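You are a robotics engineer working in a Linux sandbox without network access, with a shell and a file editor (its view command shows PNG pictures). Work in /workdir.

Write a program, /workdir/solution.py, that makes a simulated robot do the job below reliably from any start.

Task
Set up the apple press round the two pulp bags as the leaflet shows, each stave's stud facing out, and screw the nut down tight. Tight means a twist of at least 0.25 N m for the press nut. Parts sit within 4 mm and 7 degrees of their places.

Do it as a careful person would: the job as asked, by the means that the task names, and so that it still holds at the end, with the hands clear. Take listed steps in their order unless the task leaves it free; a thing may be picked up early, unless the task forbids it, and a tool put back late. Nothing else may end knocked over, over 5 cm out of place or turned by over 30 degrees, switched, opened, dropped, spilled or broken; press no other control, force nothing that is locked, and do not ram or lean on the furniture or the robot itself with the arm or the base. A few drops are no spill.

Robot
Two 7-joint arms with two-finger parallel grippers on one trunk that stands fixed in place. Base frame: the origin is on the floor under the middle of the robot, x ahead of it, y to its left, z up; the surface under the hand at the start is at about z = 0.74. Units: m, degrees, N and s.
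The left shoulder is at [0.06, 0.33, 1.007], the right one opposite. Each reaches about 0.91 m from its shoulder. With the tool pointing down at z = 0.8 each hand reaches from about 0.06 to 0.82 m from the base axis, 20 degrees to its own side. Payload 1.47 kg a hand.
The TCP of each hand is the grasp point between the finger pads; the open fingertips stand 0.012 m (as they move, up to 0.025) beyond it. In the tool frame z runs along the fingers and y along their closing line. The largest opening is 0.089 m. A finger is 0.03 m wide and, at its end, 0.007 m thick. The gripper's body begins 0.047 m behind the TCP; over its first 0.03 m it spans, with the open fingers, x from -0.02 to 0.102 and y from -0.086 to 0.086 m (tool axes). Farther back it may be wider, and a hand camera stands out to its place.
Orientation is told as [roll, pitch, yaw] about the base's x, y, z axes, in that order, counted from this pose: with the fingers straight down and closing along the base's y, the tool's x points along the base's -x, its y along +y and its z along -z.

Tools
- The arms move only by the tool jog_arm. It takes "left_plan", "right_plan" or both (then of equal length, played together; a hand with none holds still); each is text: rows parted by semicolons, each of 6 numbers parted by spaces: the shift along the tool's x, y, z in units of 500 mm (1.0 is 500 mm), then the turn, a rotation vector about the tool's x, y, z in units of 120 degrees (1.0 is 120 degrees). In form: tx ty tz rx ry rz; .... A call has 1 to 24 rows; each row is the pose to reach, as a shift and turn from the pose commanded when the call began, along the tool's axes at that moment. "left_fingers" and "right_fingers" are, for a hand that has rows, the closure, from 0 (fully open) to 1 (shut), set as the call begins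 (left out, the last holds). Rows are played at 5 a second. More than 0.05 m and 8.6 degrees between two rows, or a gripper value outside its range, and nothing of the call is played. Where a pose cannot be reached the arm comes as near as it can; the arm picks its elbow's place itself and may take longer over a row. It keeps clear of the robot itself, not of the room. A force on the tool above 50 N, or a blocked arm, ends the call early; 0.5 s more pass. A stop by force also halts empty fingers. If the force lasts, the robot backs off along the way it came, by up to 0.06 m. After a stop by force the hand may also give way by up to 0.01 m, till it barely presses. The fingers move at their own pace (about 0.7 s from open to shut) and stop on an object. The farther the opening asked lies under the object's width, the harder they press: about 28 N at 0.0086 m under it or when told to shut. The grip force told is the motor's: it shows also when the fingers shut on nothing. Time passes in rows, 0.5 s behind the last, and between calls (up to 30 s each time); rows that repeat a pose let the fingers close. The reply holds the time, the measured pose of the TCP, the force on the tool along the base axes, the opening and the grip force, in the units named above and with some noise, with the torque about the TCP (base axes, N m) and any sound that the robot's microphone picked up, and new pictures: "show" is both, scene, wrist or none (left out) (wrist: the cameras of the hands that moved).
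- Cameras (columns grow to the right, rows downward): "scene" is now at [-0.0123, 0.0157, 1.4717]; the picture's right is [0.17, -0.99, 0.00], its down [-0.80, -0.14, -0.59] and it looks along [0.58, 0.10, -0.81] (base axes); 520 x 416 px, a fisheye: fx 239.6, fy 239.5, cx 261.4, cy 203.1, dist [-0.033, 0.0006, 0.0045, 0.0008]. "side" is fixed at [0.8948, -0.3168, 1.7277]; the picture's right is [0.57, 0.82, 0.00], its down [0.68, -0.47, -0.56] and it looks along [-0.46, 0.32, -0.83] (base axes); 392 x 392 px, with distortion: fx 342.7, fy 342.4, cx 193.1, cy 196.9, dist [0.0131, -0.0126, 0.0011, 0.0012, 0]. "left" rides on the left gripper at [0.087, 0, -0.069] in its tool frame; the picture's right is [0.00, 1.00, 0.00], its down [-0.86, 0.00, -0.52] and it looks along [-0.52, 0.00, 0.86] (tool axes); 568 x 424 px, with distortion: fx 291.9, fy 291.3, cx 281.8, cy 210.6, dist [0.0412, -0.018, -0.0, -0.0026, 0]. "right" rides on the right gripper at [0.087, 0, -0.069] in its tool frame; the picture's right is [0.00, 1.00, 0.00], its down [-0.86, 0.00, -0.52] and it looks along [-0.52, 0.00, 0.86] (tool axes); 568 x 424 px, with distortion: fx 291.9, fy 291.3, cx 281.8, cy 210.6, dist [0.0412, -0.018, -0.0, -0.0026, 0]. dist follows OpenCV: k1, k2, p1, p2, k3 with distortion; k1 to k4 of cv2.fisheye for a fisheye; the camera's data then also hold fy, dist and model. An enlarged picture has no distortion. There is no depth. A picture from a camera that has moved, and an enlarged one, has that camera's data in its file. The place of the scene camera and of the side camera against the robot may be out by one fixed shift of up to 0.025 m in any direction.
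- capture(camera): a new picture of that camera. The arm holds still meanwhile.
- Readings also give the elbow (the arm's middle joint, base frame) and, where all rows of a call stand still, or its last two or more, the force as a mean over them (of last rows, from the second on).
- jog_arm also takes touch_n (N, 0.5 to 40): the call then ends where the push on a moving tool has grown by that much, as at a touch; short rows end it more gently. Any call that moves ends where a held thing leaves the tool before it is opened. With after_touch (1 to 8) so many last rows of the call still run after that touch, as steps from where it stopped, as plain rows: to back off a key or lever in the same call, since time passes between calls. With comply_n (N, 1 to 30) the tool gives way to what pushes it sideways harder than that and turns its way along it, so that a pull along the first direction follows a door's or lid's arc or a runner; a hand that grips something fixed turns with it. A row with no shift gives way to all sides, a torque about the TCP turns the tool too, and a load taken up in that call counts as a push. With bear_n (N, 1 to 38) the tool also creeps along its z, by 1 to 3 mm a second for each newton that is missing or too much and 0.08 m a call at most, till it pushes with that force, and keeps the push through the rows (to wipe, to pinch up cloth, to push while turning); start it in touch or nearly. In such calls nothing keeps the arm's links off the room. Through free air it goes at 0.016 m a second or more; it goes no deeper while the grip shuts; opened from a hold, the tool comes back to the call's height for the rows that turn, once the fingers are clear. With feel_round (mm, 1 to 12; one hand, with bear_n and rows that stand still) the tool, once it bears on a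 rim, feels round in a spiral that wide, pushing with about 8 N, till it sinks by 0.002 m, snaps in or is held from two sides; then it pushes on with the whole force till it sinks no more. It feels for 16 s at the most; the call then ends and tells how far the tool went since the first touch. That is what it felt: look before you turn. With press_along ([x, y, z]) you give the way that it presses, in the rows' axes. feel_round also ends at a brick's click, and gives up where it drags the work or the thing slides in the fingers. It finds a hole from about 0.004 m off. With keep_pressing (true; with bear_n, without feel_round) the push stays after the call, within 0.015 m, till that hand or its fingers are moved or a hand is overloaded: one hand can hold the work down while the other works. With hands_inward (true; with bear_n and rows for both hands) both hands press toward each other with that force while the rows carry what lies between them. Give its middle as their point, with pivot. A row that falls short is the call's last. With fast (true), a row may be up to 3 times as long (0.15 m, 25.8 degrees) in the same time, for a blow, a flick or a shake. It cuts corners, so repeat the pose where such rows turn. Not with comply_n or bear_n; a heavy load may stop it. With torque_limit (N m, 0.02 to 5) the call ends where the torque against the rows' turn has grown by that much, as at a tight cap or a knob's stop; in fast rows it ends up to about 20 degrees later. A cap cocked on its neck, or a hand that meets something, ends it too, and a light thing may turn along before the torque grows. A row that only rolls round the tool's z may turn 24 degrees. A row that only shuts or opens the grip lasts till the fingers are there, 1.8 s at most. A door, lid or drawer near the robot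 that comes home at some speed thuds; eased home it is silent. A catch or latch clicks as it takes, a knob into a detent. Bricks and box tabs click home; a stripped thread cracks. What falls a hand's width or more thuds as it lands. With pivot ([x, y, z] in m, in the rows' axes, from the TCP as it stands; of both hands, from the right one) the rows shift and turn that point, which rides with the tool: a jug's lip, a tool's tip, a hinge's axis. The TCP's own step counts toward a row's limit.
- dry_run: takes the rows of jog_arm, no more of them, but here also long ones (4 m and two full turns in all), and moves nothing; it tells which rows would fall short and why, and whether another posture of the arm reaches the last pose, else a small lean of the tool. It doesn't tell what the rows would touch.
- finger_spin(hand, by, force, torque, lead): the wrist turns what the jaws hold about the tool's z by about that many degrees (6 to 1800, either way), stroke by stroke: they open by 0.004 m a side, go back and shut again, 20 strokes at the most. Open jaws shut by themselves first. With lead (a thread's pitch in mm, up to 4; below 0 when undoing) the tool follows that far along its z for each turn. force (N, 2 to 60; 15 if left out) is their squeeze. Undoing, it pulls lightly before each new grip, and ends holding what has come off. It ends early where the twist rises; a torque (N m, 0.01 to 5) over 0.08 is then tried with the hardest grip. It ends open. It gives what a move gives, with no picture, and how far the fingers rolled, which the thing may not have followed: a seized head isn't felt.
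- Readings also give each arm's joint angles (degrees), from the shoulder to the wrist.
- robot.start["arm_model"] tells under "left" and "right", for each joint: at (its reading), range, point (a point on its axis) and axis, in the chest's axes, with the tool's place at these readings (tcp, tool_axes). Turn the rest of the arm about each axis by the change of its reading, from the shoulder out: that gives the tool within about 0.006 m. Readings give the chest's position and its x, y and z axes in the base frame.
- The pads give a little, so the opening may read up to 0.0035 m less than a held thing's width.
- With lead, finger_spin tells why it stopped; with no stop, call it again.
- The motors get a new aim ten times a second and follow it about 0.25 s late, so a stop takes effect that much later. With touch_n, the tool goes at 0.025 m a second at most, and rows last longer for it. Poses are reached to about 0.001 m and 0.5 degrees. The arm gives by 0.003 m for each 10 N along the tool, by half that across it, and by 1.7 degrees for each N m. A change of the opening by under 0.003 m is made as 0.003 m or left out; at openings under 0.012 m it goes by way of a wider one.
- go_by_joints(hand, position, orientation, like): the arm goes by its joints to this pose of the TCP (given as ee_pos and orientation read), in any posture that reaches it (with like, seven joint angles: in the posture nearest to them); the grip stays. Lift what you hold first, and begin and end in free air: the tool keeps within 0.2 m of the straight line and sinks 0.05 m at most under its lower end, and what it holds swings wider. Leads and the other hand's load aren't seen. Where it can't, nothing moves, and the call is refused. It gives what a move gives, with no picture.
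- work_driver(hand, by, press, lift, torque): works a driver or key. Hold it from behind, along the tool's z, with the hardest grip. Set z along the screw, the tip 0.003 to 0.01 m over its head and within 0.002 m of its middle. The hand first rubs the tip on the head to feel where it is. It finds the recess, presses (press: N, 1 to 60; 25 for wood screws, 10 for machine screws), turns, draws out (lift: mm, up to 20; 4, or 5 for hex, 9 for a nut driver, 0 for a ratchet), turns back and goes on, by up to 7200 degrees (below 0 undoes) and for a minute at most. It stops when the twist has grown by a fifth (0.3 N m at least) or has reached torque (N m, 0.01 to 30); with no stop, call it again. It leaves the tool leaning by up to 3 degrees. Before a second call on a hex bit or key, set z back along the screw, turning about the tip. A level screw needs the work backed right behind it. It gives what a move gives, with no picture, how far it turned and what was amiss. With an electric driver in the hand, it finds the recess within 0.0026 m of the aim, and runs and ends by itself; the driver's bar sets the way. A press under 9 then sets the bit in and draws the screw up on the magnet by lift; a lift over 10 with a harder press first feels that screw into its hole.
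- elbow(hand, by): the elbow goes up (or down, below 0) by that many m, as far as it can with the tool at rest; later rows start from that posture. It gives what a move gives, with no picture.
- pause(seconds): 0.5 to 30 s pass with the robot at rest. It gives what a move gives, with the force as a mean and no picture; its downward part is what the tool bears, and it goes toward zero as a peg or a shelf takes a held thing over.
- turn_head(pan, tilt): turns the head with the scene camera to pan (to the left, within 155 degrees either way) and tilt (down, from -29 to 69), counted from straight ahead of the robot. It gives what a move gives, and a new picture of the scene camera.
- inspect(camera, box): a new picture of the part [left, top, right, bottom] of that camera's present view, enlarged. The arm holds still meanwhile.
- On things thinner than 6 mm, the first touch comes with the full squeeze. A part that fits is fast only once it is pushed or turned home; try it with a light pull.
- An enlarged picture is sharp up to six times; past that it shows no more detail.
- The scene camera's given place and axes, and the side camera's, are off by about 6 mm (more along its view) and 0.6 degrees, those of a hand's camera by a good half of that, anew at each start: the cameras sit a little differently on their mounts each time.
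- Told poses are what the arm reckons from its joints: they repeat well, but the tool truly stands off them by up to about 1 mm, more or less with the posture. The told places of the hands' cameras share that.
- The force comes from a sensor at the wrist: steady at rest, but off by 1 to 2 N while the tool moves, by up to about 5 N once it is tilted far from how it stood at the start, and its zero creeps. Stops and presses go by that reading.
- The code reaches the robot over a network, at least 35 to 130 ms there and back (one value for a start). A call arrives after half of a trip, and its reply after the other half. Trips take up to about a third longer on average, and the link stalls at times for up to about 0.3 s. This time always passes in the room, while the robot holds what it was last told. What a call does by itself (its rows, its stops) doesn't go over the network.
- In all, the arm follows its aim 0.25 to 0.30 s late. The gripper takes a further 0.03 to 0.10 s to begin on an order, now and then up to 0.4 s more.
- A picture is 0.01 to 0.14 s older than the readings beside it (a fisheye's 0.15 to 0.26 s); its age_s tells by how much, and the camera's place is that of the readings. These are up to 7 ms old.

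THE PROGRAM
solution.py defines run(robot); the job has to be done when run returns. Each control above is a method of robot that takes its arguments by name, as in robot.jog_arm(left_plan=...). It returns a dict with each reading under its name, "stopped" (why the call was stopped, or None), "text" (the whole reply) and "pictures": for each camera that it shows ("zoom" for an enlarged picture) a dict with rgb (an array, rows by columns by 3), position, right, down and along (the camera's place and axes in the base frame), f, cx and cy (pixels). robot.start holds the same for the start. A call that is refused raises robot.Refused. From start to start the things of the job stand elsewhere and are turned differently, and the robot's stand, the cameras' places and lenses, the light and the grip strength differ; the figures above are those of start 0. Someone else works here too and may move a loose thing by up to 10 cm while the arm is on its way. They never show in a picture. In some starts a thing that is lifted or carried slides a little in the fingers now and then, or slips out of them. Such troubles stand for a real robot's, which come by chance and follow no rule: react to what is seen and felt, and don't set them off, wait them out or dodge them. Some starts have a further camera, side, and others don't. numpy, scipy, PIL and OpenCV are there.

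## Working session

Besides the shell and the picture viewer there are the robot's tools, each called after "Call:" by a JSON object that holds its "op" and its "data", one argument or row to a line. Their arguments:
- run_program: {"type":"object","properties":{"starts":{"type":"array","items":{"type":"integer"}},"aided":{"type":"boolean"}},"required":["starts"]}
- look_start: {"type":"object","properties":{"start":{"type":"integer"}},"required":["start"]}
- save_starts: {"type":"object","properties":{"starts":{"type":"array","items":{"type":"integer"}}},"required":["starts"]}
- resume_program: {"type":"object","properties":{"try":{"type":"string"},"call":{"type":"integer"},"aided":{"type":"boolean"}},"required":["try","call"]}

Start 0 reads:
t: 0.0
left_ee_pos: [0.3794, 0.2651, 1.0659]
left_orientation: [0.0, 0.0, 0.0]
left_contact_force: [0.0, 0.0, 0.0]
left_moment: [0.0, 0.0, 0.0]
left_opening: 0.0889
left_gripper_force: 0.1
left_joint angles: [39.4, -32.4, -20.8, 128.1, -11.1, 82.8, -156.9]
left_elbow: [-0.017, 0.4179, 1.2808]
right_ee_pos: [0.4612, -0.0375, 1.1028]
right_orientation: [0.0, -0.1, -0.1]
right_contact_force: [0.0, 0.0, 0.0]
right_moment: [0.0, 0.0, 0.0]
right_opening: 0.0889
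right_gripper_force: 0.2
right_joint angles: [28.5, 4.2, 8.0, 89.7, -0.6, 86.1, -143.4]
right_elbow: [0.1212, -0.289, 1.295]
chest position: [0.0001, 0.0001, 1.0069]
chest axes: [[1.0, 0.0, 0.0], [0.0, 1.0, 0.0], [0.0, 0.0, 1.0]]
head pan, tilt: [9.9, 54.1]
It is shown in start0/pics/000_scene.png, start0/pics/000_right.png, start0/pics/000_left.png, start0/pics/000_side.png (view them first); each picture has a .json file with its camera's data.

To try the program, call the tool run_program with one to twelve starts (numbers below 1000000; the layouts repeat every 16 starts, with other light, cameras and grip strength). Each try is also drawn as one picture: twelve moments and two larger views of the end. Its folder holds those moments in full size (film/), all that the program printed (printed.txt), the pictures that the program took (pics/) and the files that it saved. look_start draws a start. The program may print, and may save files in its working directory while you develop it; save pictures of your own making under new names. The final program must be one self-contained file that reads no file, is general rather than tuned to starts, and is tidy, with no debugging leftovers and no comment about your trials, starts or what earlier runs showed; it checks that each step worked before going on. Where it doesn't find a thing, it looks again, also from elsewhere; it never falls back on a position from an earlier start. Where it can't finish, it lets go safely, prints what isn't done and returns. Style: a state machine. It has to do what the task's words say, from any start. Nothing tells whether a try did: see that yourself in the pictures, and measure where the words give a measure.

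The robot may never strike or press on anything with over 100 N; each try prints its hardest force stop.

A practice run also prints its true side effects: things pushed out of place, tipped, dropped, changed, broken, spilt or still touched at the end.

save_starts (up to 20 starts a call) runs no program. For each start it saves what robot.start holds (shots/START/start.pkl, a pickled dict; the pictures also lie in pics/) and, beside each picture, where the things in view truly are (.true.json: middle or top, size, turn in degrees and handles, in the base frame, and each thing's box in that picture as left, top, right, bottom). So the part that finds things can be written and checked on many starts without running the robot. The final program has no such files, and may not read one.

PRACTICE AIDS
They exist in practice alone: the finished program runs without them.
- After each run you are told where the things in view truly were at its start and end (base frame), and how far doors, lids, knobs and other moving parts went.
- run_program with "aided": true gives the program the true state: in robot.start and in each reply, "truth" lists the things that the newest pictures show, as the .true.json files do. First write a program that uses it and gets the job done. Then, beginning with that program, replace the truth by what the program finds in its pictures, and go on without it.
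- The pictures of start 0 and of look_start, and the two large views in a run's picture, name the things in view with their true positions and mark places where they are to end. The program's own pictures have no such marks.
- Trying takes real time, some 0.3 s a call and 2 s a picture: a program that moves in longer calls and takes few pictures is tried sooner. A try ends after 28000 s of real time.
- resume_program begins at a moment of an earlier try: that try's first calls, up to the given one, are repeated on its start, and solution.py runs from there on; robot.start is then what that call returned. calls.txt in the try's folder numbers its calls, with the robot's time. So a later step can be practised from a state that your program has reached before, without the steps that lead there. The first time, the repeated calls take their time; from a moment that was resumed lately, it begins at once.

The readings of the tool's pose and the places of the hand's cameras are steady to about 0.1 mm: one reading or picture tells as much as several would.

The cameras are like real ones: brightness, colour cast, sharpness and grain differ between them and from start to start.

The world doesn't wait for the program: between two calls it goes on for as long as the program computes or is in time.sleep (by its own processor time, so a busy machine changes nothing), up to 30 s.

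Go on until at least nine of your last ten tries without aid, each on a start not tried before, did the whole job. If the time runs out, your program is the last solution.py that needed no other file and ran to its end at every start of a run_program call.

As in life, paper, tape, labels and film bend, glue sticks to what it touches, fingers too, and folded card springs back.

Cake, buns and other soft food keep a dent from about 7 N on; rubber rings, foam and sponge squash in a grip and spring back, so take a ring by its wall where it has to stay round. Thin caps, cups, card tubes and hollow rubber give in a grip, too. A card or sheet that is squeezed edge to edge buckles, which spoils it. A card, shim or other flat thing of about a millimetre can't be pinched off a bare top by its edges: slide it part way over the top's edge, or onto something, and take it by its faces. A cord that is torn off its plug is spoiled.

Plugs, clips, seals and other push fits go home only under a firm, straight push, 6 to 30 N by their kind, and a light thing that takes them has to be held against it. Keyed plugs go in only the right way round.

```bash
cd /workdir; ls -laR . | head -50; cat start0/pics/*.json
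```

```text
.:
total 16
drwxr-xr-x  4 agent agent 4096 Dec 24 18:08 .
drwxr-xr-x 22 root  root  4096 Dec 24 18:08 ..
drwxr-xr-x  2 agent agent 4096 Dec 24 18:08 pics
drwxr-xr-x  3 agent agent 4096 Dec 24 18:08 start0

./pics:
total 8
drwxr-xr-x 2 agent agent 4096 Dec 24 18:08 .
drwxr-xr-x 4 agent agent 4096 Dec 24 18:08 ..

./start0:
total 12
drwxr-xr-x 3 agent agent 4096 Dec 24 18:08 .
drwxr-xr-x 4 agent agent 4096 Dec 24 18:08 ..
drwxr-xr-x 2 agent agent 4096 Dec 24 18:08 pics

./start0/pics:
total 1352
drwxr-xr-x 2 agent agent   4096 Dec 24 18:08 .
drwxr-xr-x 3 agent agent   4096 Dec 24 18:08 ..
-rw-r--r-- 1 agent agent    272 Jan  1  1970 000_left.json
-rw-r--r-- 1 agent agent 356937 Jan  1  1970 000_left.png
-rw-r--r-- 1 agent agent    271 Jan  1  1970 000_right.json
-rw-r--r-- 1 agent agent 370868 Jan  1  1970 000_right.png
-rw-r--r-- 1 agent agent    274 Jan  1  1970 000_scene.json
-rw-r--r-- 1 agent agent 348109 Jan  1  1970 000_scene.png
-rw-r--r-- 1 agent agent    274 Jan  1  1970 000_side.json
-rw-r--r-- 1 agent agent 277756 Jan  1  1970 000_side.png
{"position": [0.2935, 0.2653, 1.1351], "right": [0.0028, 1.0, 0.0009], "down": [0.8556, -0.0029, 0.5176], "along": [0.5176, -0.0007, -0.8556], "f": 291.9, "cx": 281.8, "cy": 210.6, "fy": 291.3, "dist": [0.0412, -0.018, -0.0, -0.0026, 0], "model": "radial", "age_s": 0.045}{"position": [0.375, -0.0365, 1.1713], "right": [0.0038, 1.0, -0.0003], "down": [0.8547, -0.0031, 0.519], "along": [0.519, -0.0022, -0.8547], "f": 291.9, "cx": 281.8, "cy": 210.6, "fy": 291.3, "dist": [0.0412, -0.018, -0.0, -0.0026, 0], "model": "radial", "age_s": 0.036}{"position": [-0.0123, 0.0157, 1.4717], "right": [0.1722, -0.9851, 0.0], "down": [-0.7981, -0.1395, -0.5862], "along": [0.5774, 0.1009, -0.8102], "f": 239.6, "cx": 261.4, "cy": 203.1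, "fy": 239.5, "dist": [-0.033, 0.0006, 0.0045, 0.0008], "model": "fisheye", "age_s": 0.253}{"position": [0.8948, -0.3168, 1.7277], "right": [0.5652, 0.825, 0.0], "down": [0.6823, -0.4674, -0.5622], "along": [-0.4638, 0.3177, -0.827], "f": 342.7, "cx": 193.1, "cy": 196.9, "fy": 342.4, "dist": [0.0131, -0.0126, 0.0011, 0.0012, 0], "model": "radial", "age_s": 0.022}
```

View /workdir/start0/pics/000_scene.png

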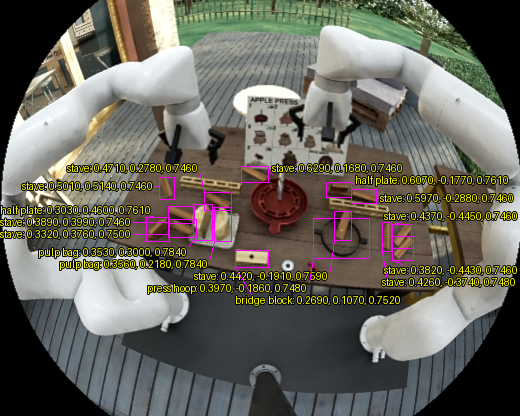

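View /workdir/start0/pics/000_right.png

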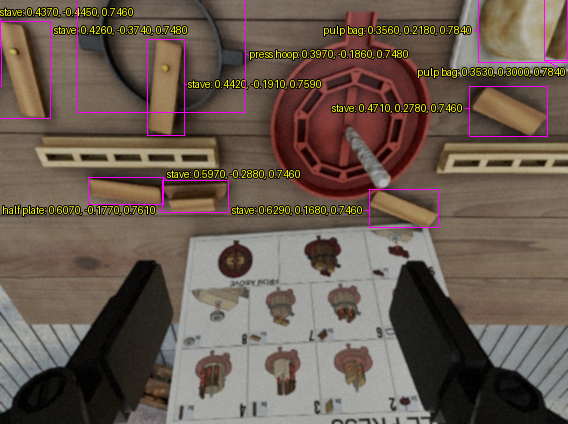

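View /workdir/start0/pics/000_left.png

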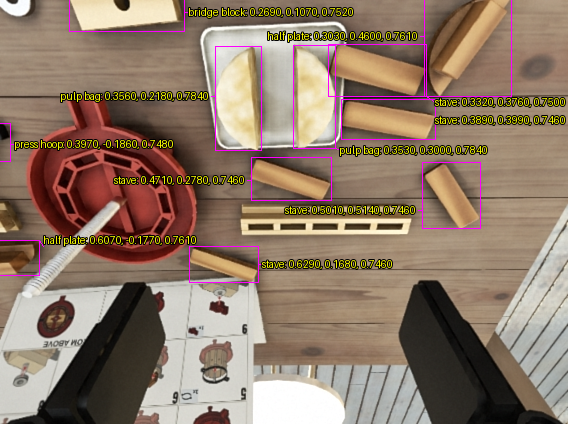

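View /workdir/start0/pics/000_side.png

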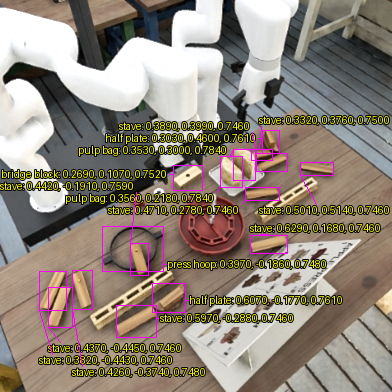

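Call:
{"op": "save_starts", "data": {
  "starts": [0,1,2,3,4,5,6,7,8,9,10,11,12,13,14,15]
}}

```text
shots/0: start.pkl, pics/000_scene.true.json, pics/000_right.true.json, pics/000_left.true.json, pics/000_side.true.json
shots/1: start.pkl, pics/000_scene.true.json, pics/000_right.true.json, pics/000_left.true.json, pics/000_side.true.json
shots/2: start.pkl, pics/000_scene.true.json, pics/000_right.true.json, pics/000_left.true.json, pics/000_side.true.json
shots/3: start.pkl, pics/000_scene.true.json, pics/000_right.true.json, pics/000_left.true.json, pics/000_side.true.json
shots/4: start.pkl, pics/000_scene.true.json, pics/000_right.true.json, pics/000_left.true.json, pics/000_side.true.json
shots/5: start.pkl, pics/000_scene.true.json, pics/000_right.true.json, pics/000_left.true.json, pics/000_side.true.json
shots/6: start.pkl, pics/000_scene.true.json, pics/000_right.true.json, pics/000_left.true.json, pics/000_side.true.json
shots/7: start.pkl, pics/000_scene.true.json, pics/000_right.true.json, pics/000_left.true.json, pics/000_side.true.json
shots/8: start.pkl, pics/000_scene.true.json, pics/000_right.true.json, pics/000_left.true.json, pics/000_side.true.json
shots/9: start.pkl, pics/000_scene.true.json, pics/000_right.true.json, pics/000_left.true.json, pics/000_side.true.json
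shots/10: start.pkl, pics/000_scene.true.json, pics/000_right.true.json, pics/000_left.true.json, pics/000_side.true.json
shots/11: start.pkl, pics/000_scene.true.json, pics/000_right.true.json, pics/000_left.true.json, pics/000_side.true.json
shots/12: start.pkl, pics/000_scene.true.json, pics/000_right.true.json, pics/000_left.true.json, pics/000_side.true.json
shots/13: start.pkl, pics/000_scene.true.json, pics/000_right.true.json, pics/000_left.true.json, pics/000_side.true.json
shots/14: start.pkl, pics/000_scene.true.json, pics/000_right.true.json, pics/000_left.true.json, pics/000_side.true.json
shots/15: start.pkl, pics/000_scene.true.json, pics/000_right.true.json, pics/000_left.true.json, pics/000_side.true.json
```

```bash
cd /workdir; ls -R shots | head -40; nproc; free -g; python3 -c "import numpy, scipy, cv2, PIL, sys; print(sys.version, numpy.__version__, scipy.__version__, cv2.__version__)"; pip list 2>/dev/null
```

```text
shots:
0
1
10
11
12
13
14
15
2
3
4
5
6
7
8
9

shots/0:
pics
start.pkl

shots/0/pics:
000_left.json
000_left.png
000_left.true.json
000_right.json
000_right.png
000_right.true.json
000_scene.json
000_scene.png
000_scene.true.json
000_side.json
000_side.png
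000_side.true.json

shots/1:
pics
start.pkl

2
               total        used        free      shared  buff/cache   available
Mem:               3           0           3           0           0           3
Swap:              0           0           0
3.13.15 (main, Aug  5 2026, 12:25:43) [GCC 15.3.0] 2.3.5 1.16.1 4.12.0
```

```bash
cd /workdir; cat shots/0/pics/000_scene.true.json; echo; python3 -c "
import pickle
d=pickle.load(open('shots/0/start.pkl','rb'))
for k,v in d.items():
    if k=='pictures':
        for c,p in v.items(): print(c,{a:(b if a!='rgb' else b.shape) for a,b in p.items()})
    else: print(k,v)
"; which gcc g++ cc; python3 -c "import matplotlib"; python3 -c "import torch"; python3 -c "import sklearn"; python3 -c "import numba"
```

```text
{"time_s": 0.0, "things": [{"name": "pulp bag", "centre": [0.353, 0.3, 0.784], "size": [0.039, 0.099, 0.08], "yaw": 92.0, "tilt": 0, "foot_top_z": [0.744, 0.824], "box": [193, 204, 212, 240]}, {"name": "half plate", "centre": [0.303, 0.46, 0.761], "size": [0.045, 0.106, 0.042], "yaw": -116.0, "tilt": 0, "foot_top_z": [0.74, 0.782], "box": [146, 217, 169, 241]}, {"name": "pulp bag", "centre": [0.356, 0.218, 0.784], "size": [0.039, 0.099, 0.08], "yaw": -88.0, "tilt": 0, "foot_top_z": [0.744, 0.824], "box": [214, 207, 231, 241]}, {"name": "half plate", "centre": [0.607, -0.177, 0.761], "size": [0.045, 0.106, 0.042], "yaw": 3.0, "tilt": 0, "foot_top_z": [0.74, 0.782], "box": [326, 182, 351, 197]}, {"name": "stave", "centre": [0.501, 0.514, 0.746], "size": [0.03, 0.016, 0.112], "yaw": 130.0, "tilt": 85, "foot_top_z": [0.734, 0.759], "box": [159, 177, 174, 199]}, {"name": "stave", "centre": [0.471, 0.278, 0.746], "size": [0.03, 0.016, 0.112], "yaw": -21.0, "tilt": 85, "foot_top_z": [0.734, 0.759], "box": [204, 192, 231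, 210]}, {"name": "stave", "centre": [0.389, 0.399, 0.746], "size": [0.03, 0.016, 0.112], "yaw": 171.0, "tilt": 85, "foot_top_z": [0.734, 0.759], "box": [168, 206, 194, 223]}, {"name": "stave", "centre": [0.332, 0.376, 0.75], "size": [0.03, 0.016, 0.112], "yaw": -13.0, "tilt": 82, "foot_top_z": [0.734, 0.767], "box": [168, 219, 196, 237]}, {"name": "stave", "centre": [0.629, 0.168, 0.746], "size": [0.03, 0.016, 0.112], "yaw": 159.0, "tilt": 85, "foot_top_z": [0.734, 0.759], "box": [241, 166, 268, 182]}, {"name": "stave", "centre": [0.597, -0.288, 0.746], "size": [0.03, 0.016, 0.112], "yaw": 174.0, "tilt": 85, "foot_top_z": [0.734, 0.759], "box": [351, 189, 376, 203]}, {"name": "stave", "centre": [0.437, -0.445, 0.746], "size": [0.03, 0.016, 0.112], "yaw": 49.0, "tilt": 85, "foot_top_z": [0.734, 0.759], "box": [392, 224, 411, 248]}, {"name": "stave", "centre": [0.382, -0.443, 0.746], "size": [0.03, 0.016, 0.112], "yaw": 45.0, "tilt": 85, "foot_top_z": [0.734, 0.759], "box": [392, 236, 413, 260]}, {"name": "stave", "centre": [0.442, -0.191, 0.759], "size": [0.03, 0.016, 0.112], "yaw": 76.0, "tilt": 102, "foot_top_z": [0.739, 0.779], "box": [334, 211, 351, 240]}, {"name": "stave", "centre": [0.426, -0.374, 0.748], "size": [0.03, 0.016, 0.112], "yaw": 80.0, "tilt": 90, "foot_top_z": [0.74, 0.756], "box": [382, 222, 391, 251]}, {"name": "press hoop", "centre": [0.397, -0.186, 0.748], "size": [0.2, 0.148, 0.016], "yaw": 85.0, "tilt": 0, "foot_top_z": [0.74, 0.756], "box": [313, 218, 369, 258]}, {"name": "bridge block", "centre": [0.269, 0.107, 0.752], "size": [0.1, 0.04, 0.024], "yaw": -85.0, "tilt": 0, "foot_top_z": [0.74, 0.764], "box": [235, 250, 268, 267]}]}
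stopped None
text t: 0.0
left_ee_pos: [0.3794, 0.2651, 1.0659]
left_orientation: [0.0, 0.0, 0.0]
left_contact_force: [0.0, 0.0, 0.0]
left_moment: [0.0, 0.0, 0.0]
left_opening: 0.0889
left_gripper_force: 0.1
left_joint angles: [39.4, -32.4, -20.8, 128.1, -11.1, 82.8, -156.9]
left_elbow: [-0.017, 0.4179, 1.2808]
right_ee_pos: [0.4612, -0.0375, 1.1028]
right_orientation: [0.0, -0.1, -0.1]
right_contact_force: [0.0, 0.0, 0.0]
right_moment: [0.0, 0.0, 0.0]
right_opening: 0.0889
right_gripper_force: 0.2
right_joint angles: [28.5, 4.2, 8.0, 89.7, -0.6, 86.1, -143.4]
right_elbow: [0.1212, -0.289, 1.295]
chest position: [0.0001, 0.0001, 1.0069]
chest axes: [[1.0, 0.0, 0.0], [0.0, 1.0, 0.0], [0.0, 0.0, 1.0]]
head pan, tilt: [9.9, 54.1]
t 0.0
left_ee_pos [0.3794, 0.2651, 1.0659]
left_orientation [0.0, 0.0, 0.0]
left_contact_force [0.0, 0.0, 0.0]
left_moment [0.0, 0.0, 0.0]
left_opening 0.0889
left_gripper_force 0.1
left_joint angles [39.4, -32.4, -20.8, 128.1, -11.1, 82.8, -156.9]
left_elbow [-0.017, 0.4179, 1.2808]
right_ee_pos [0.4612, -0.0375, 1.1028]
right_orientation [0.0, -0.1, -0.1]
right_contact_force [0.0, 0.0, 0.0]
right_moment [0.0, 0.0, 0.0]
right_opening 0.0889
right_gripper_force 0.2
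right_joint angles [28.5, 4.2, 8.0, 89.7, -0.6, 86.1, -143.4]
right_elbow [0.1212, -0.289, 1.295]
chest position [0.0001, 0.0001, 1.0069]
chest axes [[1.0, 0.0, 0.0], [0.0, 1.0, 0.0], [0.0, 0.0, 1.0]]
head pan, tilt [9.9, 54.1]
scene {'position': array([-0.0123,  0.0157,  1.4717]), 'right': array([ 0.1722, -0.9851,  0.    ]), 'down': array([-0.7981, -0.1395, -0.5862]), 'along': array([ 0.5774,  0.1009, -0.8102]), 'f': 239.6, 'cx': 261.4, 'cy': 203.1, 'fy': 239.5, 'dist': array([-0.033 ,  0.0006,  0.0045,  0.0008]), 'model': 'fisheye', 'age_s': 0.253, 'rgb': (416, 520, 3)}
right {'position': array([ 0.375 , -0.0365,  1.1713]), 'right': array([ 3.8e-03,  1.0e+00, -3.0e-04]), 'down': array([ 0.8547, -0.0031,  0.519 ]), 'along': array([ 0.519 , -0.0022, -0.8547]), 'f': 291.9, 'cx': 281.8, 'cy': 210.6, 'fy': 291.3, 'dist': array([ 0.0412, -0.018 , -0.    , -0.0026,  0.    ]), 'model': 'radial', 'age_s': 0.036, 'rgb': (424, 568, 3)}
left {'position': array([0.2935, 0.2653, 1.1351]), 'right': array([2.8e-03, 1.0e+00, 9.0e-04]), 'down': array([ 0.8556, -0.0029,  0.5176]), 'along': array([ 5.176e-01, -7.000e-04, -8.556e-01]), 'f': 291.9, 'cx': 281.8, 'cy': 210.6, 'fy': 291.3, 'dist': array([ 0.0412, -0.018 , -0.    , -0.0026,  0.    ]), 'model': 'radial', 'age_s': 0.045, 'rgb': (424, 568, 3)}
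side {'position': array([ 0.8948, -0.3168,  1.7277]), 'right': array([0.5652, 0.825 , 0.    ]), 'down': array([ 0.6823, -0.4674, -0.5622]), 'along': array([-0.4638,  0.3177, -0.827 ]), 'f': 342.7, 'cx': 193.1, 'cy': 196.9, 'fy': 342.4, 'dist': array([ 0.0131, -0.0126,  0.0011,  0.0012,  0.    ]), 'model': 'radial', 'age_s': 0.022, 'rgb': (392, 392, 3)}
arm_model {'left': {'at': [39.44, -32.42, -20.8, 128.1, -11.09, 82.78, -156.92], 'range': [[-175.0, 175.0], [-116.0, 118.0], [-175.0, 175.0], [-3.0, 181.0], [-175.0, 175.0], [-95.0, 178.0], [-175.0, 175.0]], 'point': [[0.06, 0.33, 0.0], [0.06, 0.33, 0.0], [-0.0613, 0.4298, 0.2473], [-0.0175, 0.4179, 0.2737], [0.3098, 0.2946, 0.3058], [0.3098, 0.2946, 0.3058], [0.3796, 0.2649, 0.2087]], 'axis': [[0.0, 0.0, -1.0], [0.6353, 0.7723, 0.0], [0.414, -0.3406, -0.8442], [0.3624, 0.9124, -0.1904], [-0.9126, 0.3889, 0.1265], [0.3921, 0.9199, 0.0005], [0.0006, -0.0008, 1.0]], 'slides': [False, False, False, False, False, False, False], 'tcp': [0.3796, 0.265, 0.0589], 'tool_axes': [[-1.0, 0.0001, 0.0006], [0.0001, 1.0, 0.0008], [-0.0006, 0.0008, -1.0]]}, 'right': {'at': [28.54, 4.18, 7.97, 89.75, -0.63, 86.08, -143.4], 'range': [[-175.0, 175.0], [-116.0, 118.0], [-175.0, 175.0], [-3.0, 181.0], [-175.0, 175.0], [-95.0, 178.0], [-175.0, 175.0]], 'point': [[0.06, -0.33, 0.0], [0.06, -0.33, 0.0], [0.0788, -0.3198, 0.2922], [0.1209, -0.2886, 0.2884], [0.4001, -0.0827, 0.3425], [0.4001, -0.0827, 0.3425], [0.4613, -0.0375, 0.2456]], 'axis': [[0.0, 0.0, 1.0], [-0.4778, 0.8785, 0.0], [0.0641, 0.0349, 0.9973], [-0.5947, 0.8039, 0.0101], [0.8017, 0.5939, -0.0678], [-0.5953, 0.8035, -0.0008], [0.001, -0.0003, -1.0]], 'slides': [False, False, False, False, False, False, False], 'tcp': [0.4614, -0.0375, 0.0958], 'tool_axes': [[-1.0, 0.0011, -0.001],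 [0.0011, 1.0, -0.0003], [0.001, -0.0003, -1.0]]}}which: no gcc in (/usr/local/sbin:/usr/local/bin:/usr/sbin:/usr/bin:/sbin:/bin)
which: no g++ in (/usr/local/sbin:/usr/local/bin:/usr/sbin:/usr/bin:/sbin:/bin)
which: no cc in (/usr/local/sbin:/usr/local/bin:/usr/sbin:/usr/bin:/sbin:/bin)
Traceback (most recent call last):
  File "<string>", line 1, in <module>
    import matplotlib
ModuleNotFoundError: No module named 'matplotlib'
Traceback (most recent call last):
  File "<string>", line 1, in <module>
    import torch
ModuleNotFoundError: No module named 'torch'
Traceback (most recent call last):
  File "<string>", line 1, in <module>
    import sklearn
ModuleNotFoundError: No module named 'sklearn'
Traceback (most recent call last):
  File "<string>", line 1, in <module>
    import numba
ModuleNotFoundError: No module named 'numba'
```

```bash
cd /workdir; mkdir -p tmp; cat > tmp/mont.py <<'E'
import cv2, numpy as np, sys
def mont(paths, cols, out, scale=1.0, crop=None):
    ims=[cv2.imread(p) for p in paths]
    if crop: ims=[i[crop[1]:crop[3],crop[0]:crop[2]] for i in ims]
    ims=[cv2.resize(i,None,fx=scale,fy=scale,interpolation=cv2.INTER_CUBIC) for i in ims]
    h=max(i.shape[0] for i in ims); w=max(i.shape[1] for i in ims)
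    rows=(len(ims)+cols-1)//cols
    M=np.zeros((rows*h,cols*w,3),np.uint8)
    for k,i in enumerate(ims):
        M[k//cols*h:k//cols*h+i.shape[0],k%cols*w:k%cols*w+i.shape[1]]=i
    cv2.imwrite(out,M)
if __name__=='__main__':
    mont(sys.argv[4:],int(sys.argv[2]),sys.argv[1],float(sys.argv[3]))
E
python3 -c "
import sys; sys.path.insert(0,'tmp')
from mont import mont
mont([f'shots/{i}/pics/000_scene.png' for i in range(8)],2,'tmp/a.png',2.0,(60,80,460,310))
mont([f'shots/{i}/pics/000_scene.png' for i in range(8,16)],2,'tmp/b.png',2.0,(60,80,460,310))
"
```

```text
(no output)
```

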